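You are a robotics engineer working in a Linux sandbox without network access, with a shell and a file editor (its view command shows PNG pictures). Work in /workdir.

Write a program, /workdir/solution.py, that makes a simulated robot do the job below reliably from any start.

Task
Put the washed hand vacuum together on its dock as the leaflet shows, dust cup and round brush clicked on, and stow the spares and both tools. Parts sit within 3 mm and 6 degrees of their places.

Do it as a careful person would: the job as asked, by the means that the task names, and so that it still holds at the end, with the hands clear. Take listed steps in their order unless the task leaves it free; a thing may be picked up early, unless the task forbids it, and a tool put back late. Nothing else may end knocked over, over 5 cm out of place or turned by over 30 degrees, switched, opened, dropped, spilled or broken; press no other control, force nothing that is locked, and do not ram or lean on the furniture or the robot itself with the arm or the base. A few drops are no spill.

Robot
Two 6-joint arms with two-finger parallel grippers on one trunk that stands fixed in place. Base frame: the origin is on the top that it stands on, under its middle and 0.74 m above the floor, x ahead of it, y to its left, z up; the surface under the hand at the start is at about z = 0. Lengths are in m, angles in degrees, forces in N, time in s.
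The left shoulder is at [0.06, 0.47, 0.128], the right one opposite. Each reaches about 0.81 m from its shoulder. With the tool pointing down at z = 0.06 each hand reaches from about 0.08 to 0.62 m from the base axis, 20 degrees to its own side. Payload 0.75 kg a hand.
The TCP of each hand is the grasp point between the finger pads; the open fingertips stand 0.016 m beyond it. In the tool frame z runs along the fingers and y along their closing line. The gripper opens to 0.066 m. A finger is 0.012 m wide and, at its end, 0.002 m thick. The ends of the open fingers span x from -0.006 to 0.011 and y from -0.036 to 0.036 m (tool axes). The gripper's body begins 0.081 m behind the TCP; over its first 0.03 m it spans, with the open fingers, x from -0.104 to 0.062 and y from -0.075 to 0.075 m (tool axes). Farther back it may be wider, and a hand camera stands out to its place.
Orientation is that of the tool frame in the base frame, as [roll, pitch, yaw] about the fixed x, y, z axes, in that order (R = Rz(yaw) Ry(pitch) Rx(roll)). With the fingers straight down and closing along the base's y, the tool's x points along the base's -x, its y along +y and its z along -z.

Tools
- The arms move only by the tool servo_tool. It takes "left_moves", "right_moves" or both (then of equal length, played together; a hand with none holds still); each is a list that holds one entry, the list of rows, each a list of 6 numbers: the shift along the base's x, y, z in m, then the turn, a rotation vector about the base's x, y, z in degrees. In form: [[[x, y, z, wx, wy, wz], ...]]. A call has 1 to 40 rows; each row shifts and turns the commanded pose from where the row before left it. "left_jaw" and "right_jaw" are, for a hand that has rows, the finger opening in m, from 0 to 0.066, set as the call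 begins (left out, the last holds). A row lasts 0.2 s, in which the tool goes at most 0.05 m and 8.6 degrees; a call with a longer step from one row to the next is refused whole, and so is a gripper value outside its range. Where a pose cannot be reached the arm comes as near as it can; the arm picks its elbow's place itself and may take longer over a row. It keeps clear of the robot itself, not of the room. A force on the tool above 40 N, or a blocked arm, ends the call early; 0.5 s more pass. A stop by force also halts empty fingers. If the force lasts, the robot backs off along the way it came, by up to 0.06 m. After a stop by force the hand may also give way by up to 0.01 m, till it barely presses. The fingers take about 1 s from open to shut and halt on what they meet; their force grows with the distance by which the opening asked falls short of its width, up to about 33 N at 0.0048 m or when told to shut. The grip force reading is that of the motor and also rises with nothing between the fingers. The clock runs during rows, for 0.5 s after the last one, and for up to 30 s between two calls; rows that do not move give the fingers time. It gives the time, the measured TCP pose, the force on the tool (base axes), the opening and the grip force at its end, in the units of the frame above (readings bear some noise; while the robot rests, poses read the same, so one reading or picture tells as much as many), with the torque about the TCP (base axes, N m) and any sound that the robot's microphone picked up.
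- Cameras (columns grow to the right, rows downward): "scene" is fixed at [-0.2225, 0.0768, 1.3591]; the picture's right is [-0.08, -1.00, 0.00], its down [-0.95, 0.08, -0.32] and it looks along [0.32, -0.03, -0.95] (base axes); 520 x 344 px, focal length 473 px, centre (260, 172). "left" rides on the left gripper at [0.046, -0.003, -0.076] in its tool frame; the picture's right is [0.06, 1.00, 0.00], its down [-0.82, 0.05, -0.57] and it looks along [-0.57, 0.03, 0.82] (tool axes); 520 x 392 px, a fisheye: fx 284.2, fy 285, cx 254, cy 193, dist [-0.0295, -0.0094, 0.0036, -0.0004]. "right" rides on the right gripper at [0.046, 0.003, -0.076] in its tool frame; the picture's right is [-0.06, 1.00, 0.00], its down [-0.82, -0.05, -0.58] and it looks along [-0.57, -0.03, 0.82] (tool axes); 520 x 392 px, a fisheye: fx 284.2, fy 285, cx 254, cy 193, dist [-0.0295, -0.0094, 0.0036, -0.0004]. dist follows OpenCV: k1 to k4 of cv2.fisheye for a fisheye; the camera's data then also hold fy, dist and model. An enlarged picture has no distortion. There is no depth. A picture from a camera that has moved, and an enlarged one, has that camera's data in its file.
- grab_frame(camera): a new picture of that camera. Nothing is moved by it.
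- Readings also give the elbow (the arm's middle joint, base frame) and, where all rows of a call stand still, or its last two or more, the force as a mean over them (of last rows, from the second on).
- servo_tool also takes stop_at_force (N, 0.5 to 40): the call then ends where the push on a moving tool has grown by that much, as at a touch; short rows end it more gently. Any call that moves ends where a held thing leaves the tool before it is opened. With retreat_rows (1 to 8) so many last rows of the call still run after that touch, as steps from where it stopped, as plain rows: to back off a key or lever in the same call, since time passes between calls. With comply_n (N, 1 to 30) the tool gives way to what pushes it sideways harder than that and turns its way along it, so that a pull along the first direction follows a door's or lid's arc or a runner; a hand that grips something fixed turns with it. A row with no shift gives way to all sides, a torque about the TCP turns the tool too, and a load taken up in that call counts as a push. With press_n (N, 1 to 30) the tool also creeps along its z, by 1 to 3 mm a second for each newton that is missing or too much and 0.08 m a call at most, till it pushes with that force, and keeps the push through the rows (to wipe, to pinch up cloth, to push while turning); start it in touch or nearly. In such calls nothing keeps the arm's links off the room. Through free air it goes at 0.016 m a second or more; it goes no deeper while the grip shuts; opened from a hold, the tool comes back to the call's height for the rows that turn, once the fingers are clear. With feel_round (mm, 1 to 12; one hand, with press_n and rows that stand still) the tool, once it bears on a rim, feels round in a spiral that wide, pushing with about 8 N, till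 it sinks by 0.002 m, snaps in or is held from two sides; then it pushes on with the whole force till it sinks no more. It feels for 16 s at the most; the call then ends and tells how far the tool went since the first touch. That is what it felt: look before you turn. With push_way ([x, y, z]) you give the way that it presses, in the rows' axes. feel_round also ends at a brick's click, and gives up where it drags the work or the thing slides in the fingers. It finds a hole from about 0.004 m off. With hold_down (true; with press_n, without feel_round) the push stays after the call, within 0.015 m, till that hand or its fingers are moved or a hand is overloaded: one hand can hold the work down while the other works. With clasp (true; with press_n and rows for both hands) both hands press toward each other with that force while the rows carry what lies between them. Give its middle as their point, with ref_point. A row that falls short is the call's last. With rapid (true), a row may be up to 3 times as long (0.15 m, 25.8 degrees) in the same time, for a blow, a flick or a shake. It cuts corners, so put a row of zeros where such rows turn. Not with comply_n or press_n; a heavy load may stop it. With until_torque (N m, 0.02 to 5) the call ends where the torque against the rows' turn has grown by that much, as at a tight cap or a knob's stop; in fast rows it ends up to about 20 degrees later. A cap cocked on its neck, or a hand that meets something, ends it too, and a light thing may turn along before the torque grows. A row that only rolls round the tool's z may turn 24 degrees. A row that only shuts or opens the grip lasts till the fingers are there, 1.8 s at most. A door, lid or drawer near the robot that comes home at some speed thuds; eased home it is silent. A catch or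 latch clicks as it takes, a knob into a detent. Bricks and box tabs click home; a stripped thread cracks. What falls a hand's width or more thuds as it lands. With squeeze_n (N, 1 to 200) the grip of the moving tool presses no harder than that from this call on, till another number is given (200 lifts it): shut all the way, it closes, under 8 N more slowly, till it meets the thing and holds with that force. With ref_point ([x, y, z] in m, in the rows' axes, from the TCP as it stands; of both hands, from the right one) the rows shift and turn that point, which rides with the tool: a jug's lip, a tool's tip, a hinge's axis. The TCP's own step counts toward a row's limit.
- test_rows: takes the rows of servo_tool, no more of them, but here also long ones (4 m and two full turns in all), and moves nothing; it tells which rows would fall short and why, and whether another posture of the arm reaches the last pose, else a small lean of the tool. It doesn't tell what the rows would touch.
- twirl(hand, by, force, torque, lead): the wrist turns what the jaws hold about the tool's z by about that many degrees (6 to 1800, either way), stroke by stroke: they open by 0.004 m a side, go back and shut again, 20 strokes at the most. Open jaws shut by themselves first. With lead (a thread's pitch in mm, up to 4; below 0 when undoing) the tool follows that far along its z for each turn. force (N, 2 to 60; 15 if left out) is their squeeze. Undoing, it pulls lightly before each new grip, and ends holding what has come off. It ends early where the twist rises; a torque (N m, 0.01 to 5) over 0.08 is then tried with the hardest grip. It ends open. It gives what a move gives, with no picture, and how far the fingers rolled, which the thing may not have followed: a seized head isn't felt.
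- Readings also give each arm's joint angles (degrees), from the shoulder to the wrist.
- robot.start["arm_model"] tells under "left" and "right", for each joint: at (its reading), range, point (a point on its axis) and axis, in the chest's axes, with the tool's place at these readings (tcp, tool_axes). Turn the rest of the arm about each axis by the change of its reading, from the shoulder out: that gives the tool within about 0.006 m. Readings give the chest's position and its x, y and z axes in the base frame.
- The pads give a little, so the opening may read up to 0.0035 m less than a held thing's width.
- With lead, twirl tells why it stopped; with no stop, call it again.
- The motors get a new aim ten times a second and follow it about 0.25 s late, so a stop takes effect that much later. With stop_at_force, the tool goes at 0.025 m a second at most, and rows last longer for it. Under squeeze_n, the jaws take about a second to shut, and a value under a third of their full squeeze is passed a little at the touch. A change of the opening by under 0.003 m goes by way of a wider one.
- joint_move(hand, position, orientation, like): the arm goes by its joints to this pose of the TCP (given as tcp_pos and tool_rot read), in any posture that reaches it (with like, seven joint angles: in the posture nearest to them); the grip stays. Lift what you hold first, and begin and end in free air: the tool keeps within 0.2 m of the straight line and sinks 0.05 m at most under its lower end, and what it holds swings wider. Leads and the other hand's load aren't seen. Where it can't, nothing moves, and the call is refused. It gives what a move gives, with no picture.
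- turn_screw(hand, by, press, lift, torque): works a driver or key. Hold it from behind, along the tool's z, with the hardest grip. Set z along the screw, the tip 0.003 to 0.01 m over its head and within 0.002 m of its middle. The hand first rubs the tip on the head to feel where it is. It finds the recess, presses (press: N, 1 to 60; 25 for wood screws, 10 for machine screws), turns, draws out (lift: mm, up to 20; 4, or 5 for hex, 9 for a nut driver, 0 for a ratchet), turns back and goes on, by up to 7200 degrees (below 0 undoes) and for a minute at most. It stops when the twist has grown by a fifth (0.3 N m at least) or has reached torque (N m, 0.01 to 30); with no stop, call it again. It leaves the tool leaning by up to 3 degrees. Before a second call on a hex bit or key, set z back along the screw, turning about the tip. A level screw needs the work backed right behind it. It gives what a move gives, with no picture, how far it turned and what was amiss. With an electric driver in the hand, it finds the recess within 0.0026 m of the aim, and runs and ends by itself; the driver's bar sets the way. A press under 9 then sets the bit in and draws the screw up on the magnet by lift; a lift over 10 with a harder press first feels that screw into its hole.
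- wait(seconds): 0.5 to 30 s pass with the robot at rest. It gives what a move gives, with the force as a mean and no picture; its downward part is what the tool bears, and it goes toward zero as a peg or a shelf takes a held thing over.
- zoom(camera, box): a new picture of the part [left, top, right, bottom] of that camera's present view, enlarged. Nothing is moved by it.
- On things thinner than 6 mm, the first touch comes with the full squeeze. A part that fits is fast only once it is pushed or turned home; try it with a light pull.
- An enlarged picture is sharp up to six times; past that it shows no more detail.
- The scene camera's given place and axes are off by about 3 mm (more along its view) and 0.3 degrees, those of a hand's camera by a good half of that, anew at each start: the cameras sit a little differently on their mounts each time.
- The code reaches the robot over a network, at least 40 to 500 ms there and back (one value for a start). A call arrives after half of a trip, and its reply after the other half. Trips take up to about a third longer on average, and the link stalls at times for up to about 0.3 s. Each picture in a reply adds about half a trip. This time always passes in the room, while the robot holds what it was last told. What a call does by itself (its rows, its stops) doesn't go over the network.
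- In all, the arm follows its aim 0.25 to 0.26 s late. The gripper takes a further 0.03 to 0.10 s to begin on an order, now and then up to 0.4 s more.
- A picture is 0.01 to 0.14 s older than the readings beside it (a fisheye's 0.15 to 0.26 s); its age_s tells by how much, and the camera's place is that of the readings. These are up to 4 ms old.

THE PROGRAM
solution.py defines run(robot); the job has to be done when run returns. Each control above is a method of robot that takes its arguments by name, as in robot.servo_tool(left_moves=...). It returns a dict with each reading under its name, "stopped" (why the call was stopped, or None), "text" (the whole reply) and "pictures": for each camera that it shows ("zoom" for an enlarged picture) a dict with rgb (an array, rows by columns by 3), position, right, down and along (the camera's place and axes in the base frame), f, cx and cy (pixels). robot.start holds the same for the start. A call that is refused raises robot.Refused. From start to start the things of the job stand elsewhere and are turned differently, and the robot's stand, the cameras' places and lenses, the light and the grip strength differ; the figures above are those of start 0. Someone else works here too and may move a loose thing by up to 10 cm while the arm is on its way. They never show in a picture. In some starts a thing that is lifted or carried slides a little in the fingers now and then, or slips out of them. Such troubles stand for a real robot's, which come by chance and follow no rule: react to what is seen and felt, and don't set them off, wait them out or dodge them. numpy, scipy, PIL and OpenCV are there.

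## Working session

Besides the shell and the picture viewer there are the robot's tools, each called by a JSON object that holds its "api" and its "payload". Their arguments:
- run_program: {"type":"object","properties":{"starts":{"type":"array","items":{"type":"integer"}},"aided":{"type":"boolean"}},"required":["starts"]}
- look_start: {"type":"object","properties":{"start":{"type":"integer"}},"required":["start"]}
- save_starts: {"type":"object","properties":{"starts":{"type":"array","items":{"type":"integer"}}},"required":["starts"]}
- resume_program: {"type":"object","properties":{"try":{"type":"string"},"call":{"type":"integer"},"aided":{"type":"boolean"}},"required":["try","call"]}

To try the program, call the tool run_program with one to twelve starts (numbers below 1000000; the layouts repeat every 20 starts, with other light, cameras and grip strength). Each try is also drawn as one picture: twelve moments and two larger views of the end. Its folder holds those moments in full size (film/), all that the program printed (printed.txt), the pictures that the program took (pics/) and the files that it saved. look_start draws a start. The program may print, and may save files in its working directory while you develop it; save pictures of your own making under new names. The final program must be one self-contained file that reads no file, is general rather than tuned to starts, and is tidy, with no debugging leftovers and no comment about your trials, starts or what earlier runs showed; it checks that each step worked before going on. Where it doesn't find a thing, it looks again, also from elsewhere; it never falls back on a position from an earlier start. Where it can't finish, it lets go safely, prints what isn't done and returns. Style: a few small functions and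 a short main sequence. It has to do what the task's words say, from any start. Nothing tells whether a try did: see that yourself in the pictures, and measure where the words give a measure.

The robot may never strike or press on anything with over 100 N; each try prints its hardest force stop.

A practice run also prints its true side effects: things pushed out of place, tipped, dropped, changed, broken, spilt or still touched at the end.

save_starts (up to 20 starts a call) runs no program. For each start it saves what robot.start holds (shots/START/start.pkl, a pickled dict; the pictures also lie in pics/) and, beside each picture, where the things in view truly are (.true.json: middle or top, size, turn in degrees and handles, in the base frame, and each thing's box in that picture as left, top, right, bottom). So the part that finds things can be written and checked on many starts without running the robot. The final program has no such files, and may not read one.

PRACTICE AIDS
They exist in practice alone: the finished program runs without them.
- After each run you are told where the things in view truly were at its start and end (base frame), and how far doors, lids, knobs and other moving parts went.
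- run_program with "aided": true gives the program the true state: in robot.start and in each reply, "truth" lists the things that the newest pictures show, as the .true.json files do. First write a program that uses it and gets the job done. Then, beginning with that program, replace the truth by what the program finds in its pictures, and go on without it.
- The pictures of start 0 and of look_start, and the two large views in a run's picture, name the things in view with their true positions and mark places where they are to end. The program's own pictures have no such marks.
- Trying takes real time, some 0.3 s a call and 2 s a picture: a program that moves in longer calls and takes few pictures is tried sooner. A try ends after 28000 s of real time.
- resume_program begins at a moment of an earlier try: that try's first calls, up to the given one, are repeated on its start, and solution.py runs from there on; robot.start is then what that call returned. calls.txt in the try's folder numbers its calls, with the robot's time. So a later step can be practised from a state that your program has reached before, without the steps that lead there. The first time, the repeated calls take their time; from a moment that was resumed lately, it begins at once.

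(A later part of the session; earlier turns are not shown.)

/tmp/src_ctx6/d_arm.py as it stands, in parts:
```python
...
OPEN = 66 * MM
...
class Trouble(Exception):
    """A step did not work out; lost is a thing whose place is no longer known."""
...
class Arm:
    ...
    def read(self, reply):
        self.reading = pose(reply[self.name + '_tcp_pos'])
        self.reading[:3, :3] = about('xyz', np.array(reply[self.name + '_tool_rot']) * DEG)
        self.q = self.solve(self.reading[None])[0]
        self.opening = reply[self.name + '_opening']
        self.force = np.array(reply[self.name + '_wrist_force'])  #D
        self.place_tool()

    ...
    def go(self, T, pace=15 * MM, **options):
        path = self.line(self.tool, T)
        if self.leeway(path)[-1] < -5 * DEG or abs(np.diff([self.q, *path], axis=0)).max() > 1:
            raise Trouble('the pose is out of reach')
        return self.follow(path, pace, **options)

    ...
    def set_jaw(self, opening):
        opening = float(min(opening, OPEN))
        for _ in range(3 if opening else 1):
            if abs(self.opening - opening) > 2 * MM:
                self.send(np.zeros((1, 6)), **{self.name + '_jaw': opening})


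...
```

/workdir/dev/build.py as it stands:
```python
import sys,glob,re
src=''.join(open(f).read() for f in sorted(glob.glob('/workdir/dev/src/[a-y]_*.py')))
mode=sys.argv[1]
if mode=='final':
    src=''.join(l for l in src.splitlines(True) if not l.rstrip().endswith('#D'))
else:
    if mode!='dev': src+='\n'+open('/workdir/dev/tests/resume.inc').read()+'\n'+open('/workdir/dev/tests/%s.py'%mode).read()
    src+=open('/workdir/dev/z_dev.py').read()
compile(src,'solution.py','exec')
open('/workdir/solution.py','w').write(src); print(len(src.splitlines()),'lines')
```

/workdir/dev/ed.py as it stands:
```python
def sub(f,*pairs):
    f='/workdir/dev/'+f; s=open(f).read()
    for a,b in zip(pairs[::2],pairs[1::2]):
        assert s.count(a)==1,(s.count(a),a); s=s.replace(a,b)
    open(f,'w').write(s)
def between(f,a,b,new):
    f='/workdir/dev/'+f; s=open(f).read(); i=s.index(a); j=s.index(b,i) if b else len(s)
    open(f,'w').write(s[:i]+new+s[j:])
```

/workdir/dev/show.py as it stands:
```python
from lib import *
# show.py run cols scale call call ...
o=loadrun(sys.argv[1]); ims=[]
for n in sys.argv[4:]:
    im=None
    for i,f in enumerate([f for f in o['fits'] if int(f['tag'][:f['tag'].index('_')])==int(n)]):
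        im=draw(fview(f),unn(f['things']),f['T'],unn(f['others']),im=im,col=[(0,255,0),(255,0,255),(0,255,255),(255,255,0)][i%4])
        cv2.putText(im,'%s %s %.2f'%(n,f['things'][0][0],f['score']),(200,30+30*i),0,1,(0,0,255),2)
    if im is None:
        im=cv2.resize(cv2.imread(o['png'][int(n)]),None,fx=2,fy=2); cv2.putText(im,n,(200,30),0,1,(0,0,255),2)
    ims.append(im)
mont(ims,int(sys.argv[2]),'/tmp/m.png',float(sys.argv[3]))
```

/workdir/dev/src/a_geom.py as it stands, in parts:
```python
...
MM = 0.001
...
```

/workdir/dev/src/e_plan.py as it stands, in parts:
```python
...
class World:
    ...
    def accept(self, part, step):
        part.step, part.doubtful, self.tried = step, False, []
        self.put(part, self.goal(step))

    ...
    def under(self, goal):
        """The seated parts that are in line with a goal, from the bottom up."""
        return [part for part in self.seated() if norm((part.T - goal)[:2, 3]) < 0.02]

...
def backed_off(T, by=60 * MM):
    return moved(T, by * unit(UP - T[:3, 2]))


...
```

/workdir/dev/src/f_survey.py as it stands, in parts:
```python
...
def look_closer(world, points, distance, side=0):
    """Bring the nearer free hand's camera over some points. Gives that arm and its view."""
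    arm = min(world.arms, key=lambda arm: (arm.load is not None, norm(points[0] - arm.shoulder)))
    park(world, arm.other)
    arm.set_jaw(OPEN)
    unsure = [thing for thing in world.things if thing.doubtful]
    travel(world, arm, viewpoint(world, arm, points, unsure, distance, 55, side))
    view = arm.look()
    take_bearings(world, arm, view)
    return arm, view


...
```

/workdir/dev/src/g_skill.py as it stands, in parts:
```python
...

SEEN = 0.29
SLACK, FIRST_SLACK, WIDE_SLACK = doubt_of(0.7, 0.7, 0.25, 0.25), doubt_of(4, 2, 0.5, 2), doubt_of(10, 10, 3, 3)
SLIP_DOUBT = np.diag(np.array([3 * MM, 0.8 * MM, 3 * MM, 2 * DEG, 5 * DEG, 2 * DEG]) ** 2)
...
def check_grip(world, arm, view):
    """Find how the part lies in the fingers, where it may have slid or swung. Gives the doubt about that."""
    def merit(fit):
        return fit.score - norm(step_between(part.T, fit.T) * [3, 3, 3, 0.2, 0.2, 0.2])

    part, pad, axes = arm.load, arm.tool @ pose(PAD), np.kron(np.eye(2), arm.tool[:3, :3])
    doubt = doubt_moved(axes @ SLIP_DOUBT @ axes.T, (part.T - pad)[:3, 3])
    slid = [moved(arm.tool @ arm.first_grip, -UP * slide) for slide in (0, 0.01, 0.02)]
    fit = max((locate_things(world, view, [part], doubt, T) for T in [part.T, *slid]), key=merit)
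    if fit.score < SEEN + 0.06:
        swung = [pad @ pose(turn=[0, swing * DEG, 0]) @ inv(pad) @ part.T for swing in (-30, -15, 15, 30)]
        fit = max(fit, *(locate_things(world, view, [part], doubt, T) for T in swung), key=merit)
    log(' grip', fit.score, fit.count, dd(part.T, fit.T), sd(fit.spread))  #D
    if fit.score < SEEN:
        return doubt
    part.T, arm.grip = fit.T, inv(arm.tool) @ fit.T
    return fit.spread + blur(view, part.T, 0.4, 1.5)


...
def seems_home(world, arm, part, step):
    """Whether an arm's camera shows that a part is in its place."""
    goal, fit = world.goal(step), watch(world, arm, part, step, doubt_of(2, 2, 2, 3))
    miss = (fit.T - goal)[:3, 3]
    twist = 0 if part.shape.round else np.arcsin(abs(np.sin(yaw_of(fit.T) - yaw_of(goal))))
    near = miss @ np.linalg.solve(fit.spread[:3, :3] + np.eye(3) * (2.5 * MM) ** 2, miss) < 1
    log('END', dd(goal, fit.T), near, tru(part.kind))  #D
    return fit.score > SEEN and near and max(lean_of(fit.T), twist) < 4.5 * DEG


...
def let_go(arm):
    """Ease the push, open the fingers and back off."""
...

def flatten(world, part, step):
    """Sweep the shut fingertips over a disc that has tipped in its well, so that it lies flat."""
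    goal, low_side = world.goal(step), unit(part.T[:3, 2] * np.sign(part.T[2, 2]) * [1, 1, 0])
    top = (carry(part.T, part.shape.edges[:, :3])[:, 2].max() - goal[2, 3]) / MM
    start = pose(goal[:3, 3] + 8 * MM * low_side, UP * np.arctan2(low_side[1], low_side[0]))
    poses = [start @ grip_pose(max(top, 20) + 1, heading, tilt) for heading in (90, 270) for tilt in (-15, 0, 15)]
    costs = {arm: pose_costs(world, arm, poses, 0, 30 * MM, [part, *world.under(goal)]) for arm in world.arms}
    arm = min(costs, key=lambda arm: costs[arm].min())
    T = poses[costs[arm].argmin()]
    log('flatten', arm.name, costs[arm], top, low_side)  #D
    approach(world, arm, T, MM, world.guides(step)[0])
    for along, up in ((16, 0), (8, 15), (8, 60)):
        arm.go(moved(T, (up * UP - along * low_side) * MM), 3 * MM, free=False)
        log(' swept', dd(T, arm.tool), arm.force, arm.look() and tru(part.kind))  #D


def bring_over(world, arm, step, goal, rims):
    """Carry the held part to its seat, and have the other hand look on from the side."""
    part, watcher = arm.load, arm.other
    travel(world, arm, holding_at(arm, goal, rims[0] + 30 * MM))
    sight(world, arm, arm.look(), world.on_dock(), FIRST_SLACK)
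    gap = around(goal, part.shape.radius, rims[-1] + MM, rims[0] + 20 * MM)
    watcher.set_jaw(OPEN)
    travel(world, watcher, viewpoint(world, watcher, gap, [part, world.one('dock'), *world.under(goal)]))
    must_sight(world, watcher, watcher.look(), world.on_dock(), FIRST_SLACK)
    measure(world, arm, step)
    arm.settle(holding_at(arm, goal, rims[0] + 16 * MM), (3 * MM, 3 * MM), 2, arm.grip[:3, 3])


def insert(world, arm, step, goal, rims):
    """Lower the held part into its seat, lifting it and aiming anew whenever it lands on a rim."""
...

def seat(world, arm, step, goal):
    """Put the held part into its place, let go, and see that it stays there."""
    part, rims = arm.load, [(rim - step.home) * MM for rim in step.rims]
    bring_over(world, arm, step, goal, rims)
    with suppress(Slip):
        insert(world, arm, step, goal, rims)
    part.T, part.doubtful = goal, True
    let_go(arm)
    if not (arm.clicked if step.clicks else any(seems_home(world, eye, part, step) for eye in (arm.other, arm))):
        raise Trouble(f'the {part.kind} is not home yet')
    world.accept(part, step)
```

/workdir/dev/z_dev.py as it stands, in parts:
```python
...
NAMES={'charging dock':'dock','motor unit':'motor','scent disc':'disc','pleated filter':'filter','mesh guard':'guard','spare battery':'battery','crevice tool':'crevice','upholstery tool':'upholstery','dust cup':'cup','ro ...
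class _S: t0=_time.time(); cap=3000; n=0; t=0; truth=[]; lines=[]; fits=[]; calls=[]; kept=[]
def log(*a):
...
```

```bash
cd /workdir/dev; export OPENBLAS_NUM_THREADS=1; for s in 41 42 44 47 48 52 53 54 56 57 58; do ./lg 21:$s 0 9999 | grep -B1 "END.*True disc" | grep watch | tail -1; done; python3 - <<'E'
import sys; sys.path.insert(0,'.')
from ed import *
s=open('src/g_skill.py').read()
i=s.index('def flatten('); j=s.index('def bring_over(')
f=s[i:j]; s=s[:i]+s[j:]
f=f.replace("8 * MM * low_side","7 * MM * low_side").replace("((16, 0), (8, 15), (8, 60))","((14, 0), (7, 15))").rstrip('\n')+'''
    arm.go(backed_off(arm.tool, 50 * MM))
    confirm(world, arm, part, step)
'''
s=s.replace('''def seat(world, arm, step, goal):''','''def confirm(world, arm, part, step):
    """Accept a part that a hand has just left, if it has clicked or is seen to be home."""
    if not (arm.clicked if step.clicks else any(seems_home(world, eye, part, step) for eye in (arm.other, arm))):
        raise Trouble(f'the {part.kind} is not home yet')
    world.accept(part, step)


def seat(world, arm, step, goal):''')
i=s.rindex("    if not (arm.clicked if step.clicks")
s=s[:i]+"    confirm(world, arm, part, step)\n\n\n"+f
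open('src/g_skill.py','w').write(s)
E
tail -45 src/g_skill.py
```

```text
115 watch 0.42 34 [-1.26 0.0 -0.8 1.3 0.6 -0.0] ray [0.2 -0.3 -0.9]
108 watch 0.64 29 [-0.55 0.3 -0.8 0.5 0.6 0.0] ray [0.4 -0.3 -0.8]
110 watch 0.47 34 [2.09 0.5 -0.8 0.5 -0.0 -0.0] ray [0.1 -0.3 -0.9]
111 watch 0.45 32 [-1.89 -1.2 -1.1 0.4 0.2 0.1] ray [0.1 -0.3 -0.9]
193 watch 0.62 32 [0.08 -0.6 -0.2 0.5 0.1 -0.2] ray [0.2 -0.4 -0.8]
111 watch 0.43 47 [1.09 0.3 -0.4 0.5 -0.6 0.4] ray [0.1 -0.1 -0.9]
109 watch 0.50 47 [0.5 0.82 -0.4 -0.1 0.1 0.1] ray [0.1 -0.1 -0.9]
114 watch 0.58 33 [1.05 -0.2 -0.8 0.3 0.3 0.1] ray [0.1 -0.3 -0.9]
147 watch 0.49 35 [1.78 0.6 -0.9 0.6 -0.1 0.0] ray [0.1 -0.2 -0.9]
109 watch 0.41 42 [-1.01 -0.4 -0.8 0.3 0.1 -0.] ray [0.1 -0.2 -0.9]
126 watch 0.49 32 [0.96 0.0 -0.8 0.6 -0.0 -0.3] ray [0.2 -0.2 -0.9]
        if arm.clicked:
            return
        measure(world, arm, step)
        log('in?', dd(goal, part.T), arm.force, tru(part.kind))  #D
        if height_over(part, goal) < (step.drop + 2.5) * MM:
            if step.clicks:
                press(arm, goal)
            return
    raise Trouble(f'the {part.kind} does not go in')


def confirm(world, arm, part, step):
    """Accept a part that a hand has just left, if it has clicked or is seen to be home."""
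    if not (arm.clicked if step.clicks else any(seems_home(world, eye, part, step) for eye in (arm.other, arm))):
        raise Trouble(f'the {part.kind} is not home yet')
    world.accept(part, step)


def seat(world, arm, step, goal):
    """Put the held part into its place, let go, and see that it stays there."""
    part, rims = arm.load, [(rim - step.home) * MM for rim in step.rims]
    bring_over(world, arm, step, goal, rims)
    with suppress(Slip):
        insert(world, arm, step, goal, rims)
    part.T, part.doubtful = goal, True
    let_go(arm)
    confirm(world, arm, part, step)


def flatten(world, part, step):
    """Sweep the shut fingertips over a disc that has tipped in its well, so that it lies flat."""
    goal, low_side = world.goal(step), unit(part.T[:3, 2] * np.sign(part.T[2, 2]) * [1, 1, 0])
    top = (carry(part.T, part.shape.edges[:, :3])[:, 2].max() - goal[2, 3]) / MM
    start = pose(goal[:3, 3] + 7 * MM * low_side, UP * np.arctan2(low_side[1], low_side[0]))
    poses = [start @ grip_pose(max(top, 20) + 1, heading, tilt) for heading in (90, 270) for tilt in (-15, 0, 15)]
    costs = {arm: pose_costs(world, arm, poses, 0, 30 * MM, [part, *world.under(goal)]) for arm in world.arms}
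    arm = min(costs, key=lambda arm: costs[arm].min())
    T = poses[costs[arm].argmin()]
    log('flatten', arm.name, costs[arm], top, low_side)  #D
    approach(world, arm, T, MM, world.guides(step)[0])
    for along, up in ((14, 0), (7, 15)):
        arm.go(moved(T, (up * UP - along * low_side) * MM), 3 * MM, free=False)
        log(' swept', dd(T, arm.tool), arm.force, arm.look() and tru(part.kind))  #D
    arm.go(backed_off(arm.tool, 50 * MM))
    confirm(world, arm, part, step)
```

```bash
cd /workdir/dev; export OPENBLAS_NUM_THREADS=1; cat ../runs/0{18,21}_*/log.txt | awk '$3=="watch"{s=$4} $3=="====="{k=$4} $3=="END"{t=($0~/True/)?"T":"F"; if(s>0) a[k]=a[k]" "s t} END{for(k in a) print k,a[k]}' | while read k r; do echo $k $(echo $r | tr ' ' '\n' | sort -n | head -8); done; python3 - <<'E'
import sys; sys.path.insert(0,'.')
from ed import *
between('src/g_skill.py','def confirm(world, arm, part, step):','def seat(world','')
sub('src/g_skill.py',"""    let_go(arm)
    confirm(world, arm, part, step)
""","""    let_go(arm)
    if not (arm.clicked if step.clicks else any(seems_home(world, eye, part, step) for eye in (arm.other, arm))):
        raise Trouble(f'the {part.kind} is not home yet')
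    world.accept(part, step)
""","""    confirm(world, arm, part, step)
""","""    arm.set_jaw(OPEN)
    part.T = goal
    if not seems_home(world, arm, part, step):
        raise Trouble(f'the {part.kind} does not lie flat yet')
    world.accept(part, step)
""","""    T = poses[costs[arm].argmin()]
""","""    if np.isinf(costs[arm]).all():
        raise Trouble(f'the {part.kind} is out of reach')
    T = poses[costs[arm].argmin()]
""","""    raise Trouble(f'the {part.kind} does not go in')""",
"""    loose = next((below for below in world.under(goal)[-1:] if below.step.drop), None)
    raise Trouble(f'the {part.kind} does not go in', loose)""",
"for heading in (90, 270) for tilt in (-15, 0, 15)]","\n             for heading in (70, 90, 110, 250, 270, 290) for tilt in (-15, 0, 15)]".replace("\n             for heading in (70, 90, 110, 250, 270, 290)","for heading in (90, 270)"))
E
python3 build.py flat
```

```text
upholstery 0.74T 0.74T 0.75T 0.75T 0.75T 0.76T 0.78T 0.78T
battery 0.65T 0.68T 0.69T 0.70T 0.72T 0.72T 0.72T 0.72T
guard 0.44T 0.49T 0.52T 0.53T 0.55T 0.56T 0.56T 0.59T
crevice 0.60T 0.64T 0.65T 0.66T 0.67T 0.67T 0.70T 0.70T
motor 0.44T 0.50T 0.53T 0.54T 0.54T 0.55T 0.57T 0.58T
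cup 0.42F
filter 0.71T 0.71T 0.72T 0.72T 0.73T 0.73T 0.73T 0.73T
disc 0.20F 0.21F 0.22F 0.22F 0.24F 0.26F 0.26F 0.27F
1912 lines
```

{"api": "resume_program", "payload": {"try": "021_start55", "call": 117, "aided": true}}

```text
start 55: the program ran to its end; ended at 174 s after 43 calls; force stops 0; side effects: none; picture: runs/024_start55/film.png
truly, at the start (base frame, m): charging dock middle [0.375, -0.017, 0.026], turned -93.0 degrees; motor unit middle [0.212, 0.258, 0.067], turned 112.0 degrees; scent disc middle [0.243, -0.027, 0.006], turned 152.0 degrees; pleated filter middle [0.522, 0.27, 0.028], turned -27.0 degrees; mesh guard middle [0.306, 0.208, 0.026], turned -53.0 degrees; spare battery middle [0.53, -0.353, 0.031], turned 21.0 degrees; pleated filter middle [0.158, -0.058, 0.028], turned -116.0 degrees; crevice tool middle [0.493, 0.035, 0.058], turned 78.0 degrees; upholstery tool middle [0.482, -0.088, 0.03], turned 39.0 degrees; dust cup middle [0.388, 0.322, 0.053], turned -73.0 degrees; round dusting brush middle [0.49, -0.255, 0.028], turned 60.0 degrees; leaflet middle [0.633, -0.01, 0.133], turned -90.0 degrees
truly, at the end (base frame, m): charging dock middle [0.375, -0.017, 0.026], turned -93.0 degrees; motor unit middle [0.375, -0.017, 0.075], turned 108.0 degrees; scent disc middle [0.375, -0.016, 0.123], turned 149.0 degrees; pleated filter middle [0.522, 0.27, 0.028], turned -27.0 degrees; mesh guard middle [0.306, 0.208, 0.026], turned -53.0 degrees; spare battery middle [0.53, -0.353, 0.031], turned 21.0 degrees; pleated filter middle [0.158, -0.058, 0.028], turned -116.0 degrees; crevice tool middle [0.493, 0.035, 0.058], turned 78.0 degrees; upholstery tool middle [0.482, -0.088, 0.03], turned 39.0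 degrees; dust cup middle [0.388, 0.322, 0.053], turned -73.0 degrees; round dusting brush middle [0.49, -0.255, 0.028], turned 60.0 degrees; leaflet middle [0.633, -0.01, 0.133], turned -90.0 degrees
Step(name='scent disc', kind='disc', guides=['motor'], x=0, home=117, rims=[141], clicks=False, drop=19.5) disc xyz [375, -16, 123] yaw 149.0 tilt 0 foot 117
calls 43 sim 174 real 69 cpu 9
```

```bash
cd /workdir/dev; python3 - <<'E'
import sys; sys.path.insert(0,'.')
from ed import *
sub('src/g_skill.py',"SEEN = 0.29\n","SEEN, WELL_SEEN = 0.29, 0.35\n","fit.score < SEEN + 0.06","fit.score < WELL_SEEN","return fit.score > SEEN and near","return fit.score > WELL_SEEN and near")
sub('z_dev.py','cap=3000','cap=3600')
E
python3 build.py drops; cat drops.py
```

```text
1934 lines
import sys,glob,re
for d in sorted(glob.glob('/workdir/runs/%03d_start*'%int(sys.argv[1]))):
    print('==',d.split('start')[1],end=' ')
    n0=None;fell='?';tr=0
    for l in open(d+'/log.txt'):
        w=l.split()
        if len(w)<4: continue
        if w[2]=='=====': n0=w[0];fell='?';tr=0
        if w[2]=='TROUBLE': tr+=1
        if w[2]=='FELL': fell='/'.join(re.findall(r'tilt (\d+)',l))
        if w[2]=='RESULT':
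            t=re.findall(r'tilt (\d+)',l); bad=any(int(x)>3 for x in t) or not t
            if bad or tr or int(w[5])>1: print('%s%s@%s(%s>%s r%s t%d)'%('!' if bad else '',w[3][:4],n0,fell,'/'.join(t),w[5],tr),end=' ')
            else: print('%s:%s'%(w[3][:3],fell),end=' ')
    print()
```

{"api": "run_program", "payload": {"starts": [112,113,114,115,116,117,118,119,120,121], "aided": true}}

```text
start 112: the program ran to its end; ended at 1705 s after 1007 calls; force stops 0; side effects: vac brush on the floor; vac wide is still touched; picture: runs/025_start112/film.png
truly, at the start (base frame, m): charging dock middle [0.384, 0.09, 0.026], turned -90.0 degrees; motor unit middle [0.485, 0.049, 0.067], turned -101.0 degrees; scent disc middle [0.113, -0.051, 0.006], turned 173.0 degrees; pleated filter middle [0.138, 0.266, 0.028], turned 51.0 degrees; mesh guard middle [0.195, 0.008, 0.026], turned 178.0 degrees; spare battery middle [0.175, 0.135, 0.031], turned 89.0 degrees; pleated filter middle [0.121, 0.054, 0.028], turned 141.0 degrees; crevice tool middle [0.424, -0.152, 0.058], turned -65.0 degrees; upholstery tool middle [0.35, -0.145, 0.03], turned -134.0 degrees; dust cup middle [0.376, 0.327, 0.053], turned 139.0 degrees; round dusting brush middle [0.139, -0.147, 0.028], turned -113.0 degrees; leaflet middle [0.632, 0.1, 0.133], turned -89.0 degrees
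truly, at the end (base frame, m): charging dock middle [0.384, 0.09, 0.026], turned -90.0 degrees; motor unit middle [0.241, -0.122, 0.067], turned 121.0 degrees; scent disc middle [0.19, -0.135, 0.006], turned 6.0 degrees; pleated filter middle [0.138, 0.266, 0.028], turned 51.0 degrees; mesh guard middle [0.207, 0.009, 0.026], turned 13.0 degrees; spare battery middle [0.174, 0.134, 0.031], turned 88.0 degrees; pleated filter middle [0.342, 0.299, 0.028], turned 56.0 degrees; crevice tool middle [0.29, -0.182, 0.058], turned -118.0 degrees; upholstery tool middle [0.391, -0.182, 0.039], turned -60.0 degrees; dust cup middle [0.24, 0.24, 0.053], turned 116.0 degrees; round dusting brush middle [-0.541, 0.639, -0.72], turned -3.0 degrees; leaflet middle [0.632, 0.1, 0.133], turned -89.0 degrees
Setback: the brush is not where it seemed to be.
Setback: the brush is not where it seemed to be.
Setback: the brush is not where it seemed to be.
e, **options)
           ~~~~~~~~~~~^^^^^^^^^^^^^^^^^^^^^^^
  File "solution.py", line 678, in follow
    reply = self.drive(aims, 3 if pace > 10 * MM else 1, **options)
  File "solution.py", line 658, in drive
    reply = self.send(rows[first:first + 40], **options)
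  File "solution.py", line 628, in send
    reply = self.robot.servo_tool(**{self.name + '_moves': [np.round(rows, 6).tolist()]}, **options)
  File "solution.py", line 1902, in f
    if _time.time()-_S.t0>_S.cap: raise RuntimeError('time cap')
                                  ^^^^^^^^^^^^^^^^^^^^^^^^^^^^^^
RuntimeError: time cap

calls 1008 sim 1704 real 3601 cpu 816

start 113: the program ran to its end; ended at 1416 s after 973 calls; force stops 0; side effects: none; picture: runs/025_start113/film.png
truly, at the start (base frame, m): charging dock middle [0.383, 0.101, 0.026], turned -91.0 degrees; motor unit middle [0.312, 0.327, 0.067], turned -90.0 degrees; scent disc middle [0.196, 0.038, 0.006], turned -12.0 degrees; pleated filter middle [0.207, 0.222, 0.028], turned 148.0 degrees; mesh guard middle [0.485, -0.072, 0.026], turned -174.0 degrees; spare battery middle [0.241, 0.15, 0.031], turned 69.0 degrees; pleated filter middle [0.251, -0.006, 0.028], turned 103.0 degrees; crevice tool middle [0.414, -0.124, 0.058], turned -169.0 degrees; upholstery tool middle [0.467, -0.25, 0.03], turned -129.0 degrees; dust cup middle [0.46, 0.348, 0.053], turned -54.0 degrees; round dusting brush middle [0.293, -0.232, 0.028], turned 158.0 degrees; leaflet middle [0.623, 0.125, 0.133], turned -91.0 degrees
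truly, at the end (base frame, m): charging dock middle [0.383, 0.101, 0.026], turned -91.0 degrees; motor unit middle [0.244, -0.115, 0.067], turned 12.0 degrees; scent disc middle [0.243, 0.005, 0.006], turned 17.0 degrees; pleated filter middle [0.207, 0.222, 0.028], turned 148.0 degrees; mesh guard middle [0.192, 0.063, 0.026], turned 172.0 degrees; spare battery middle [0.24, 0.149, 0.031], turned 66.0 degrees; pleated filter middle [0.339, -0.122, 0.028], turned 172.0 degrees; crevice tool middle [0.188, -0.04, 0.012], turned -159.0 degrees; upholstery tool middle [0.143, 0.125, 0.03], turned -61.0 degrees; dust cup middle [0.141, -0.055, 0.053], turned -123.0 degrees; round dusting brush middle [0.144, -0.173, 0.028], turned 62.0 degrees; leaflet middle [0.623, 0.125, 0.133], turned -91.0 degrees
Setback: the crevice is out of reach.
Setback: the crevice is out of reach.
Setback: the crevice is out of reach.
Setback: the crevice is out of reach.
Setback: the crevice is out of reach.
Setback: the crevice is out of reach.
Setback: the crevice is out of reach.
Setback: the crevice is out of reach.
calls 973 sim 1400 real 2542 cpu 418

start 114: the program ran to its end; ended at 1828 s after 1201 calls; force stops 0; side effects: none; picture: runs/025_start114/film.png
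truly, at the start (base frame, m): charging dock middle [0.314, -0.01, 0.026], turned -89.0 degrees; motor unit middle [0.327, 0.21, 0.067], turned 145.0 degrees; scent disc middle [0.443, 0.295, 0.006], turned 169.0 degrees; pleated filter middle [0.184, 0.426, 0.028], turned -39.0 degrees; mesh guard middle [0.14, 0.048, 0.026], turned -107.0 degrees; spare battery middle [0.42, -0.042, 0.031], turned -46.0 degrees; pleated filter middle [0.114, 0.114, 0.028], turned -19.0 degrees; crevice tool middle [0.53, -0.233, 0.058], turned 13.0 degrees; upholstery tool middle [0.233, -0.255, 0.03], turned 0.0 degrees; dust cup middle [0.287, 0.332, 0.053], turned 130.0 degrees; round dusting brush middle [0.415, -0.19, 0.028], turned 93.0 degrees; leaflet middle [0.572, 0.029, 0.133], turned -92.0 degrees
truly, at the end (base frame, m): charging dock middle [0.314, -0.01, 0.026], turned -89.0 degrees; motor unit middle [0.187, 0.18, 0.067], turned -173.0 degrees; scent disc middle [0.475, 0.32, 0.006], turned 176.0 degrees; pleated filter middle [0.184, 0.426, 0.028], turned -39.0 degrees; mesh guard middle [0.291, 0.241, 0.026], turned 119.0 degrees; spare battery middle [0.426, 0.295, 0.015], turned -27.0 degrees; pleated filter middle [0.138, 0.123, 0.028], turned -151.0 degrees; crevice tool middle [0.137, -0.059, 0.058], turned 59.0 degrees; upholstery tool middle [0.252, -0.202, 0.015], turned -139.0 degrees; dust cup middle [0.188, -0.119, 0.053], turned 45.0 degrees; round dusting brush middle [0.139, -0.182, 0.028], turned 105.0 degrees
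Setback: the guard is not where it seemed to be.
Setback: the guard is not where it seemed to be.
Setback: the guard is not where it seemed to be.
Setback: the guard is not where it seemed to be.
Setback: the guard is not where it seemed to be.
Setback: the guard is not where it seemed to be.
Setback: the guard is not where it seemed to be.
5 * MM)
    ~~~~~~~~~~^^^^^^^^^^^^^^^^^^^^^^^^^^^^^^^^^^^^^
  File "solution.py", line 678, in follow
    reply = self.drive(aims, 3 if pace > 10 * MM else 1, **options)
  File "solution.py", line 658, in drive
    reply = self.send(rows[first:first + 40], **options)
  File "solution.py", line 628, in send
    reply = self.robot.servo_tool(**{self.name + '_moves': [np.round(rows, 6).tolist()]}, **options)
  File "solution.py", line 1902, in f
    if _time.time()-_S.t0>_S.cap: raise RuntimeError('time cap')
                                  ^^^^^^^^^^^^^^^^^^^^^^^^^^^^^^
RuntimeError: time cap

calls 1202 sim 1826 real 3603 cpu 738

start 115: the program ran to its end; ended at 1881 s after 915 calls; force stops 0; side effects: none; picture: runs/025_start115/film.png
truly, at the start (base frame, m): charging dock middle [0.375, -0.017, 0.026], turned -93.0 degrees; motor unit middle [0.212, 0.258, 0.067], turned 112.0 degrees; scent disc middle [0.243, -0.027, 0.006], turned 152.0 degrees; pleated filter middle [0.522, 0.27, 0.028], turned -27.0 degrees; mesh guard middle [0.306, 0.208, 0.026], turned -53.0 degrees; spare battery middle [0.53, -0.353, 0.031], turned 21.0 degrees; pleated filter middle [0.158, -0.058, 0.028], turned -116.0 degrees; crevice tool middle [0.493, 0.035, 0.058], turned 78.0 degrees; upholstery tool middle [0.482, -0.088, 0.03], turned 39.0 degrees; dust cup middle [0.388, 0.322, 0.053], turned -73.0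 degrees; round dusting brush middle [0.49, -0.255, 0.028], turned 60.0 degrees; leaflet middle [0.633, -0.01, 0.133], turned -90.0 degrees
truly, at the end (base frame, m): charging dock middle [0.374, -0.017, 0.026], turned -92.0 degrees; motor unit middle [0.199, 0.059, 0.067], turned -110.0 degrees; scent disc middle [0.257, 0.01, 0.006], turned 89.0 degrees; pleated filter middle [0.522, 0.27, 0.028], turned -27.0 degrees; mesh guard middle [0.25, 0.121, 0.026], turned -77.0 degrees; spare battery middle [0.513, -0.259, 0.031], turned 37.0 degrees; pleated filter middle [0.183, -0.125, 0.028], turned 29.0 degrees; crevice tool middle [0.14, -0.174, 0.058], turned 1.0 degrees; upholstery tool middle [0.245, -0.178, 0.03], turned -29.0 degrees; dust cup middle [0.458, 0.567, 0.027], turned 102.0 degrees; round dusting brush middle [0.49, -0.199, 0.028], turned 66.0 degrees
Setback: the cup is not where it seemed to be.
Setback: the cup is not where it seemed to be.
Setback: the upholstery slipped out of the fingers.
Setback: the hand does not get to the upholstery.
calls 915 sim 1878 real 3388 cpu 631

start 116: the program ran to its end; ended at 1686 s after 992 calls; force stops 0; side effects: none; picture: runs/025_start116/film.png
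truly, at the start (base frame, m): charging dock middle [0.382, 0.113, 0.026], turned -102.0 degrees; motor unit middle [0.379, 0.445, 0.067], turned 125.0 degrees; scent disc middle [0.261, -0.193, 0.006], turned 11.0 degrees; pleated filter middle [0.141, 0.26, 0.028], turned 171.0 degrees; mesh guard middle [0.055, 0.251, 0.026], turned 153.0 degrees; spare battery middle [0.211, -0.234, 0.031], turned 92.0 degrees; pleated filter middle [0.225, 0.099, 0.028], turned -148.0 degrees; crevice tool middle [0.233, -0.117, 0.058], turned 134.0 degrees; upholstery tool middle [0.348, -0.229, 0.03], turned 90.0 degrees; dust cup middle [0.308, 0.326, 0.053], turned 92.0 degrees; round dusting brush middle [0.194, 0.034, 0.028], turned 115.0 degrees; leaflet middle [0.583, 0.04, 0.133], turned -90.0 degrees
truly, at the end (base frame, m): charging dock middle [0.382, 0.113, 0.026], turned -102.0 degrees; motor unit middle [0.337, -0.186, 0.067], turned -67.0 degrees; scent disc middle [0.273, 0.06, 0.006], turned 140.0 degrees; pleated filter middle [0.141, 0.26, 0.028], turned 171.0 degrees; mesh guard middle [0.186, 0.174, 0.026], turned 37.0 degrees; spare battery middle [0.19, -0.198, 0.031], turned 117.0 degrees; pleated filter middle [0.241, 0.112, 0.028], turned 79.0 degrees; crevice tool middle [0.189, -0.064, 0.058], turned 62.0 degrees; upholstery tool middle [0.372, -0.058, 0.03], turned 84.0 degrees; dust cup middle [0.435, 0.321, 0.026], turned -47.0 degrees; round dusting brush middle [0.237, -0.008, 0.028], turned 137.0 degrees; leaflet middle [0.583, 0.04, 0.133], turned -90.0 degrees
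Setback: the cup is not where it seemed to be.
Setback: the cup is not where it seemed to be.
Setback: the guard is not where it was.
Setback: the motor is not where it seemed to be.
calls 992 sim 1684 real 3316 cpu 746

start 117: the program ran to its end; ended at 1864 s after 1062 calls; force stops 0; side effects: none; picture: runs/025_start117/film.png
truly, at the start (base frame, m): charging dock middle [0.3, 0.096, 0.026], turned -92.0 degrees; motor unit middle [0.408, 0.128, 0.067], turned 81.0 degrees; scent disc middle [0.161, 0.007, 0.006], turned 118.0 degrees; pleated filter middle [0.304, 0.352, 0.028], turned 58.0 degrees; mesh guard middle [0.269, -0.111, 0.026], turned 117.0 degrees; spare battery middle [0.405, -0.107, 0.031], turned -158.0 degrees; pleated filter middle [0.16, 0.063, 0.028], turned 123.0 degrees; crevice tool middle [0.358, -0.162, 0.058], turned 81.0 degrees; upholstery tool middle [0.384, -0.261, 0.03], turned -171.0 degrees; dust cup middle [0.237, 0.419, 0.053], turned 172.0 degrees; round dusting brush middle [0.127, 0.209, 0.028], turned -112.0 degrees; leaflet middle [0.557, 0.107, 0.133], turned -91.0 degrees
truly, at the end (base frame, m): charging dock middle [0.3, 0.096, 0.026], turned -92.0 degrees; motor unit middle [0.14, -0.117, 0.067], turned 85.0 degrees; scent disc middle [0.143, 0.01, 0.006], turned 105.0 degrees; pleated filter middle [0.304, 0.352, 0.028], turned 58.0 degrees; mesh guard middle [0.191, -0.177, 0.026], turned 18.0 degrees; spare battery middle [0.477, 0.124, 0.015], turned 67.0 degrees; pleated filter middle [0.189, 0.066, 0.028], turned 116.0 degrees; crevice tool middle [0.19, -0.05, 0.058], turned 58.0 degrees; upholstery tool middle [0.39, -0.224, 0.03], turned -60.0 degrees; dust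 cup middle [0.214, 0.342, 0.053], turned 172.0 degrees; round dusting brush middle [0.188, 0.184, 0.028], turned 103.0 degrees; leaflet middle [0.611, 0.102, 0.133], turned -96.0 degrees
Setback: the cup is not where it was.
Setback: the guard is not where it was.
Setback: the battery is out of reach.
Setback: the battery is out of reach.
Setback: the battery is out of reach.
Setback: the battery is out of reach.
Setback: the battery is out of reach.
Setback: the battery is out of reach.
Setback: the hand does not get to the battery.
Setback: the battery is out of reach.
calls 1062 sim 1858 real 3194 cpu 516

start 118: the program ran to its end; ended at 1778 s after 762 calls; force stops 0; side effects: none; picture: runs/025_start118/film.png
truly, at the start (base frame, m): charging dock middle [0.385, 0.028, 0.026], turned -79.0 degrees; motor unit middle [0.307, 0.24, 0.067], turned -93.0 degrees; scent disc middle [0.196, -0.053, 0.006], turned 37.0 degrees; pleated filter middle [0.242, 0.303, 0.028], turned -60.0 degrees; mesh guard middle [0.239, 0.011, 0.026], turned -165.0 degrees; spare battery middle [0.097, -0.055, 0.031], turned -57.0 degrees; pleated filter middle [0.399, 0.249, 0.028], turned 55.0 degrees; crevice tool middle [0.232, -0.13, 0.058], turned -141.0 degrees; upholstery tool middle [0.342, -0.234, 0.03], turned 78.0 degrees; dust cup middle [0.121, 0.156, 0.053], turned 91.0 degrees; round dusting brush middle [0.201, 0.097, 0.028], turned 15.0 degrees; leaflet middle [0.586, 0.042, 0.133], turned -90.0 degrees
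truly, at the end (base frame, m): charging dock middle [0.385, 0.028, 0.026], turned -79.0 degrees; motor unit middle [0.24, 0.178, 0.067], turned -114.0 degrees; scent disc middle [0.238, -0.048, 0.006], turned 51.0 degrees; pleated filter middle [0.242, 0.303, 0.028], turned -60.0 degrees; mesh guard middle [0.19, -0.005, 0.026], turned 21.0 degrees; spare battery middle [0.1, -0.054, 0.031], turned -57.0 degrees; pleated filter middle [0.347, 0.323, 0.028], turned 57.0 degrees; crevice tool middle [0.14, 0.057, 0.058], turned 151.0 degrees; upholstery tool middle [0.26, -0.023, 0.03], turned 19.0 degrees; dust cup middle [0.137, 0.137, 0.053], turned 100.0 degrees; round dusting brush middle [0.24, 0.059, 0.028], turned 140.0 degrees
Setback: the filter is not where it was.
Setback: the upholstery is not where it seemed to be.
Setback: the upholstery is not where it seemed to be.
Setback: the upholstery is not where it seemed to be.
Setback: the upholstery is not where it seemed to be.
e "solution.py", line 1319, in search
    view = look(around(pose(middle), shape.reach + radius, -shape.reach, shape.reach))
  File "solution.py", line 778, in look
    view = snap(self.robot, 'scene', None if at is None else self.scene.box(at))
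  File "solution.py", line 295, in snap
    return View(robot.zoom(camera=camera, box=box)['pictures']['zoom'])
                ~~~~~~~~~~^^^^^^^^^^^^^^^^^^^^^^^^
  File "solution.py", line 1902, in f
    if _time.time()-_S.t0>_S.cap: raise RuntimeError('time cap')
                                  ^^^^^^^^^^^^^^^^^^^^^^^^^^^^^^
RuntimeError: time cap

calls 763 sim 1760 real 3606 cpu 939

start 119: the program ran to its end; ended at 1724 s after 820 calls; force stops 0; side effects: none; picture: runs/025_start119/film.png
truly, at the start (base frame, m): charging dock middle [0.37, -0.015, 0.026], turned -91.0 degrees; motor unit middle [0.18, 0.154, 0.067], turned -60.0 degrees; scent disc middle [0.263, -0.051, 0.006], turned -82.0 degrees; pleated filter middle [0.507, 0.292, 0.028], turned -164.0 degrees; mesh guard middle [0.177, 0.267, 0.026], turned 92.0 degrees; spare battery middle [0.47, -0.232, 0.031], turned -95.0 degrees; pleated filter middle [0.302, 0.224, 0.028], turned 36.0 degrees; crevice tool middle [0.199, -0.242, 0.058], turned 154.0 degrees; upholstery tool middle [0.489, -0.362, 0.03], turned 3.0 degrees; dust cup middle [0.474, 0.219, 0.053], turned 89.0 degrees; round dusting brush middle [0.15, 0.033, 0.028], turned 70.0 degrees; leaflet middle [0.624, -0.012, 0.133], turned -92.0 degrees
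truly, at the end (base frame, m): charging dock middle [0.37, -0.015, 0.026], turned -91.0 degrees; motor unit middle [0.19, 0.124, 0.067], turned 59.0 degrees; scent disc middle [0.263, -0.051, 0.006], turned -82.0 degrees; pleated filter middle [0.235, 0.005, 0.028], turned -33.0 degrees; mesh guard middle [0.14, 0.179, 0.026], turned 35.0 degrees; spare battery middle [0.471, -0.232, 0.031], turned -93.0 degrees; pleated filter middle [0.302, 0.224, 0.028], turned 36.0 degrees; crevice tool middle [0.34, -0.099, 0.09], turned 99.0 degrees; upholstery tool middle [0.183, -0.055, 0.03], turned -30.0 degrees; dust cup middle [0.474, 0.219, 0.053], turned 89.0 degrees; round dusting brush middle [0.15, 0.033, 0.028], turned 70.0 degrees
Setback: the guard is not where it was.
Setback: the guard is not where it seemed to be.
Setback: the guard is not where it seemed to be.
Setback: the crevice is not where it was.
Setback: the crevice is not where it was.
Setback: the crevice is not where it was.
Setback: the crevice is not where it was.
  File "solution.py", line 1529, in approach
    arm.set_jaw(opening)
    ~~~~~~~~~~~^^^^^^^^^
  File "solution.py", line 722, in set_jaw
    self.send(np.zeros((1, 6)), **{self.name + '_jaw': opening})
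    ~~~~~~~~~^^^^^^^^^^^^^^^^^^^^^^^^^^^^^^^^^^^^^^^^^^^^^^^^^^^
  File "solution.py", line 628, in send
    reply = self.robot.servo_tool(**{self.name + '_moves': [np.round(rows, 6).tolist()]}, **options)
  File "solution.py", line 1902, in f
    if _time.time()-_S.t0>_S.cap: raise RuntimeError('time cap')
                                  ^^^^^^^^^^^^^^^^^^^^^^^^^^^^^^
RuntimeError: time cap

calls 821 sim 1712 real 3601 cpu 887

start 120: the program ran to its end; ended at 1659 s after 1127 calls; force stops 0; side effects: none; picture: runs/025_start120/film.png
truly, at the start (base frame, m): charging dock middle [0.348, 0.055, 0.026], turned -70.0 degrees; motor unit middle [0.271, 0.321, 0.067], turned -169.0 degrees; scent disc middle [0.177, 0.055, 0.006], turned 124.0 degrees; pleated filter middle [0.192, 0.304, 0.028], turned 110.0 degrees; mesh guard middle [0.512, -0.278, 0.026], turned 123.0 degrees; spare battery middle [0.135, -0.169, 0.031], turned -19.0 degrees; pleated filter middle [0.128, 0.228, 0.028], turned 161.0 degrees; crevice tool middle [0.308, -0.173, 0.058], turned 11.0 degrees; upholstery tool middle [0.463, -0.209, 0.03], turned -88.0 degrees; dust cup middle [0.098, 0.034, 0.053], turned -85.0 degrees; round dusting brush middle [0.221, -0.228, 0.028], turned -166.0 degrees; leaflet middle [0.583, 0.04, 0.133], turned -90.0 degrees
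truly, at the end (base frame, m): charging dock middle [0.348, 0.055, 0.026], turned -70.0 degrees; motor unit middle [0.144, 0.231, 0.067], turned -13.0 degrees; scent disc middle [0.189, 0.176, 0.006], turned 152.0 degrees; pleated filter middle [0.192, 0.304, 0.028], turned 110.0 degrees; mesh guard middle [0.243, -0.136, 0.026], turned 12.0 degrees; spare battery middle [0.241, -0.248, 0.031], turned 60.0 degrees; pleated filter middle [-0.024, -0.209, 0.015], turned 25.0 degrees; crevice tool middle [0.289, -0.186, 0.058], turned -124.0 degrees; upholstery tool middle [0.464, -0.207, 0.03], turned -88.0 degrees; dust cup middle [0.189, 0.056, 0.053], turned 63.0 degrees; round dusting brush middle [0.15, -0.023, 0.02], turned 85.0 degrees
Setback: the cup is out of reach.
Setback: the cup is out of reach.
Setback: the cup is out of reach.
calls 1127 sim 1654 real 3076 cpu 449

start 121: the program ran to its end; ended at 114 s after 57 calls; force stops 0; side effects: none; picture: runs/025_start121/film.png
truly, at the start (base frame, m): charging dock middle [0.33, 0.05, 0.026], turned -86.0 degrees; motor unit middle [0.186, 0.061, 0.067], turned -115.0 degrees; scent disc middle [0.178, -0.065, 0.006], turned -32.0 degrees; pleated filter middle [0.139, 0.244, 0.028], turned 131.0 degrees; mesh guard middle [0.305, -0.256, 0.026], turned 91.0 degrees; spare battery middle [0.34, -0.167, 0.031], turned 76.0 degrees; pleated filter middle [0.308, 0.364, 0.028], turned -179.0 degrees; crevice tool middle [0.108, 0.022, 0.058], turned 103.0 degrees; upholstery tool middle [0.426, -0.334, 0.03], turned -113.0 degrees; dust cup middle [0.488, 0.221, 0.053], turned 102.0 degrees; round dusting brush middle [0.147, -0.207, 0.028], turned 42.0 degrees; leaflet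 middle [0.546, -0.066, 0.133], turned -83.0 degrees
truly, at the end (base frame, m): charging dock middle [0.33, 0.05, 0.026], turned -86.0 degrees; motor unit middle [0.186, 0.061, 0.067], turned -115.0 degrees; scent disc middle [0.178, -0.065, 0.006], turned -32.0 degrees; pleated filter middle [0.139, 0.244, 0.028], turned 131.0 degrees; mesh guard middle [0.305, -0.256, 0.026], turned 91.0 degrees; spare battery middle [0.34, -0.167, 0.031], turned 76.0 degrees; pleated filter middle [0.308, 0.364, 0.028], turned -179.0 degrees; crevice tool middle [0.108, 0.022, 0.058], turned 103.0 degrees; upholstery tool middle [0.426, -0.334, 0.03], turned -113.0 degrees; dust cup middle [0.488, 0.221, 0.053], turned 102.0 degrees; round dusting brush middle [0.147, -0.207, 0.028], turned 42.0 degrees
^^
  File "solution.py", line 1815, in attempt
    action(world)
    ~~~~~~^^^^^^^
  File "solution.py", line 1854, in drop
    part, stop, first, last = plan_move(world, [t for t in world.things if t.kind == step.kind], step)
                              ~~~~~~~~~^^^^^^^^^^^^^^^^^^^^^^^^^^^^^^^^^^^^^^^^^^^^^^^^^^^^^^^^^^^^^^^
  File "solution.py", line 1732, in plan_move
    goal = world.goal(step)
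  File "solution.py", line 818, in goal
    return self.one('dock').T @ pose([step.x * MM, 0, step.home * MM])
           ^^^^^^^^^^^^^^^^^^
AttributeError: 'NoneType' object has no attribute 'T'

calls 57 sim 113 real 223 cpu 64
```

```bash
cd /workdir/dev; python3 drops.py 25; python3 knocks.py 25; ./lg 25:121 0 60 "FIND" | cut -c1-110 | head -24; python3 show.py 25:121 1 0.9 3
```

```text
== 112 bat:0 crev@56(97>0 r2 t0) dis:0 !guar@179(90>180 r2 t0) moto@264(0>0 r2 t0) cup@350(0>0 r2 t0) !brus@457(80>80 r5 t3) filt@827(0/90>0/0 r2 t0) 
== 113 moto@17(87>0 r3 t0) bat:0 cup@203(0>0 r2 t0) upho@305(99>0 r2 t0) filt@393(0/90>0/0 r3 t0) disc@524(0>0 r2 t0) !crev@611(97>97 r8 t8) brus@785(79>0 r2 t0) guar@877(0>0 r2 t0) 
== 114 crev@32(97>0 r3 t0) brus@167(81>0 r2 t0) moto@248(87>0 r2 t0) batt@345(90>0 r2 t0) filt@436(0/90>0/0 r2 t0) cup@533(90>0 r3 t0) dis:0 !guar@682(90>180 r8 t7) 
== 115 moto@17(87>0 r2 t0) cup@111(0>0 r3 t2) upho@286(99>0 r5 t2) bru:0 bat:0 dis:0 crev@608(92>0 r3 t0) guar@740(90>0 r2 t0) filt@829(0/90>0/0 r2 t0) 
== 116 cup@16(0>0 r3 t2) guar@241(88>0 r3 t1) bat:0 crev@394(92>0 r4 t0) filt@564(0/90>0/0 r3 t0) uph:0 moto@726(87>0 r3 t1) dis:0 brus@911(0>0 r2 t0) 
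== 117 moto@16(87>0 r3 t0) cup@144(0>0 r1 t1) brus@173(180>0 r3 t0) filt@300(0/90>0/0 r3 t0) !guar@431(90>180 r3 t1) upho@556(93>0 r3 t0) dis:0 crev@715(97>0 r3 t0) !batt@850(90>90 r8 t8) 
== 118 dis:0 moto@55(0>0 r2 t0) filt@153(0/0>0/0 r1 t1) cup:0 !guar@217(180>180 r2 t0) crev@329(92>0 r2 t0) brus@418(0>0 r2 t0) bat:0 
== 119 upho@19(99>0 r2 t0) moto@101(87>0 r2 t0) filt@196(90/0>0/0 r3 t0) !guar@319(88>180 r5 t3) 
== 120 uph:0 filt@56(0/90>0/0 r2 t0) brus@142(79>0 r3 t0) guar@269(123>0 r4 t0) crev@453(97>0 r3 t0) !disc@561(96>180 r3 t0) cup@692(90>0 r6 t3) moto@890(109>0 r2 t0) batt@1004(90>0 r3 t0) 
== 121 
112 disc 470-473 by brush (drop) 67mm t0
113 filter 800-803 by brush (drop) 8mm t0
114 disc 547-550 by cup (drop) 40mm t0; battery 547-550 by cup (drop) 66mm t90
115 cup 350-352 by upholstery 50mm t0; cup 353-355 by upholstery 12mm t0; cup 362-367 by upholstery 51mm t8; cup 367-373 by upholstery 560mm t42; cup 382-386 by upholstery 28mm t42; cup 600-603 by disc 231mm t90
116 brush 579-582 by filter (drop) 6mm t0; cup 613-615 by filter 145mm t118; cup 615-626 by filter 19mm t90
117 leaflet 27-30 by motor (drop) 52mm t0; disc 314-317 by filter (drop) 18mm t0; leaflet 1036-1057 by battery 6mm t0
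118 
119 guard 114-117 by motor (drop) 73mm t88
120 crevice 155-158 by brush (drop) 87mm t97; filter 704-707 by cup (drop) 50mm t90; brush 704-707 by cup (drop) 56mm t0; guard 1019-1022 by battery (drop) 8mm t0; filter 1019-1022 by battery (drop) 216mm t90; brush 1019-1022 by battery (drop) 44mm t79
121 
8 FIND leaflet 004_scene [0.64] [374.31 90.0 131.4] 0.3 -85.9 
8 FIND dock 004_scene [0.0] dock xyz [330, 50, 26] yaw -86.0 tilt 0 foot 0
9 FIND motor 004_scene [0.73] [185.46 60.8 66.5] 0.0 1.2 motor xyz [186, 61, 67] yaw -115.0 tilt 0 foot 0
10 FIND battery 004_scene [1.18] [339.66 -167.1 30.9] 0.0 76.2 battery xyz [340, -167, 31] yaw 76.0 tilt 0 foo
11 FIND upholstery 004_scene [1.2] [426.89 -336.3 30.06] 0.0 67.3 upholstery xyz [426, -334, 30] yaw -113.0 ti
12 FIND filter 004_scene [0.93] [137.93 244.5 27.5] 0.0 0.7 filter xyz [139, 244, 28] yaw 131.0 tilt 0 foot 0 
13 FIND filter 004_scene [0.3] [318.64 -278.24 27.5] 0.0 -0.6 filter xyz [139, 244, 28] yaw 131.0 tilt 0 foot 
14 FIND disc 004_scene [1.1] [177.26 -65.69 6.1] 0.0 -2.6 disc xyz [178, -65, 6] yaw -32.0 tilt 0 foot 0
15 FIND brush 004_scene [1.18] [145.95 -207.1 27.9] 0.0 1.0 brush xyz [147, -207, 28] yaw 42.0 tilt 0 foot 0
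16 FIND cup 004_scene [0.0] cup xyz [488, 221, 53] yaw 102.0 tilt 0 foot 0
17 FIND crevice 004_scene [1.14] [106.77 22.3 57.5] 0.0 102.6 crevice xyz [108, 22, 58] yaw 103.0 tilt 0 foot 
18 FIND guard 004_scene [0.88] [304.81 -256.8 26.0] 0.0 0.3 guard xyz [305, -256, 26] yaw 91.0 tilt 0 foot 0
21 FIND dock 021_scene [0.0] dock xyz [330, 50, 26] yaw -86.0 tilt 0 foot 0
22 FIND filter 021_scene [0.77] [307.89 364.9 27.5] 0.0 -1.3 filter xyz [139, 244, 28] yaw 131.0 tilt 0 foot 0
22 FIND cup 021_scene [0.0] cup xyz [488, 221, 53] yaw 102.0 tilt 0 foot 0
22 FIND dock 020_left [0.0] dock xyz [330, 50, 26] yaw -86.0 tilt 0 foot 0
22 FIND cup 020_left [0.0] cup xyz [488, 221, 53] yaw 102.0 tilt 0 foot 0
25 FIND dock 025_scene [0.0] dock xyz [330, 50, 26] yaw -86.0 tilt 0 foot 0
25 FIND cup 025_scene [0.0] cup xyz [488, 221, 53] yaw 102.0 tilt 0 foot 0
25 FIND dock 024_left [0.0] dock xyz [330, 50, 26] yaw -86.0 tilt 0 foot 0
25 FIND cup 024_left [0.0] cup xyz [488, 221, 53] yaw 102.0 tilt 0 foot 0
28 FIND dock 028_scene [0.0] dock xyz [330, 50, 26] yaw -86.0 tilt 0 foot 0
28 FIND cup 028_scene [0.0] cup xyz [488, 221, 53] yaw 102.0 tilt 0 foot 0
29 FIND dock 027_left [0.24] [623.81 59.5 26.] 0.0 -37.8 dock xyz [330, 50, 26] yaw -86.0 tilt 0 foot 0
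```

```bash
cd /workdir/dev; ./lg 25:121 0 8 "place|apprai" | cut -c1-130 | sort -k5 | tail -12; python3 - <<'E'
import cv2,glob,numpy as np
fs=sorted(glob.glob('/workdir/runs/025_start121/pics/*scene.png'))
print(fs[:4])
cv2.imwrite('/tmp/m.png',np.hstack([cv2.imread(f) for f in fs[:3]]))
E
```

```text
6 appraise leaflet [0.53] [161] 0.51 [410.1 21.3 134.9] 0.4 -154.16
8 appraise leaflet [0.55] [161] 0.52 [410.5 18.7 129.9] 0.4 -138.20
6 appraise leaflet [0.56] [161] 0.52 [411.4 18.3 130.2] 0.5 -125.15
5 appraise leaflet [0.54] [162] 0.54 [380.8 1.4 130.7] 0.0 -112.42
8 appraise leaflet [0.55] [163] 0.54 [380.9 1.5 130.5] 0.0 -157.37
5 appraise leaflet [0.51] [169] 0.52 [414.5 6.8 134.8] 0.3 -129.75
8 appraise leaflet [0.46] [180] 0.45 [425.3 -13.8 136.1] 0.5 -136.13
5 appraise leaflet [0.46] [180] 0.45 [425.4 -13.7 136.0] 0.5 -138.52
8 place leaflet 15 [352. 12. 0.] 0.63
6 place leaflet 15 [368. 96. 0.] 0.64
5 place leaflet 15 [428. 4. 0.] 0.60
7 place leaflet 15 [440. 144. 0.] 0.63
['/workdir/runs/025_start121/pics/000_scene.png', '/workdir/runs/025_start121/pics/004_scene.png', '/workdir/runs/025_start121/pics/005_scene.png', '/workdir/runs/025_start121/pics/025_scene.png']
```

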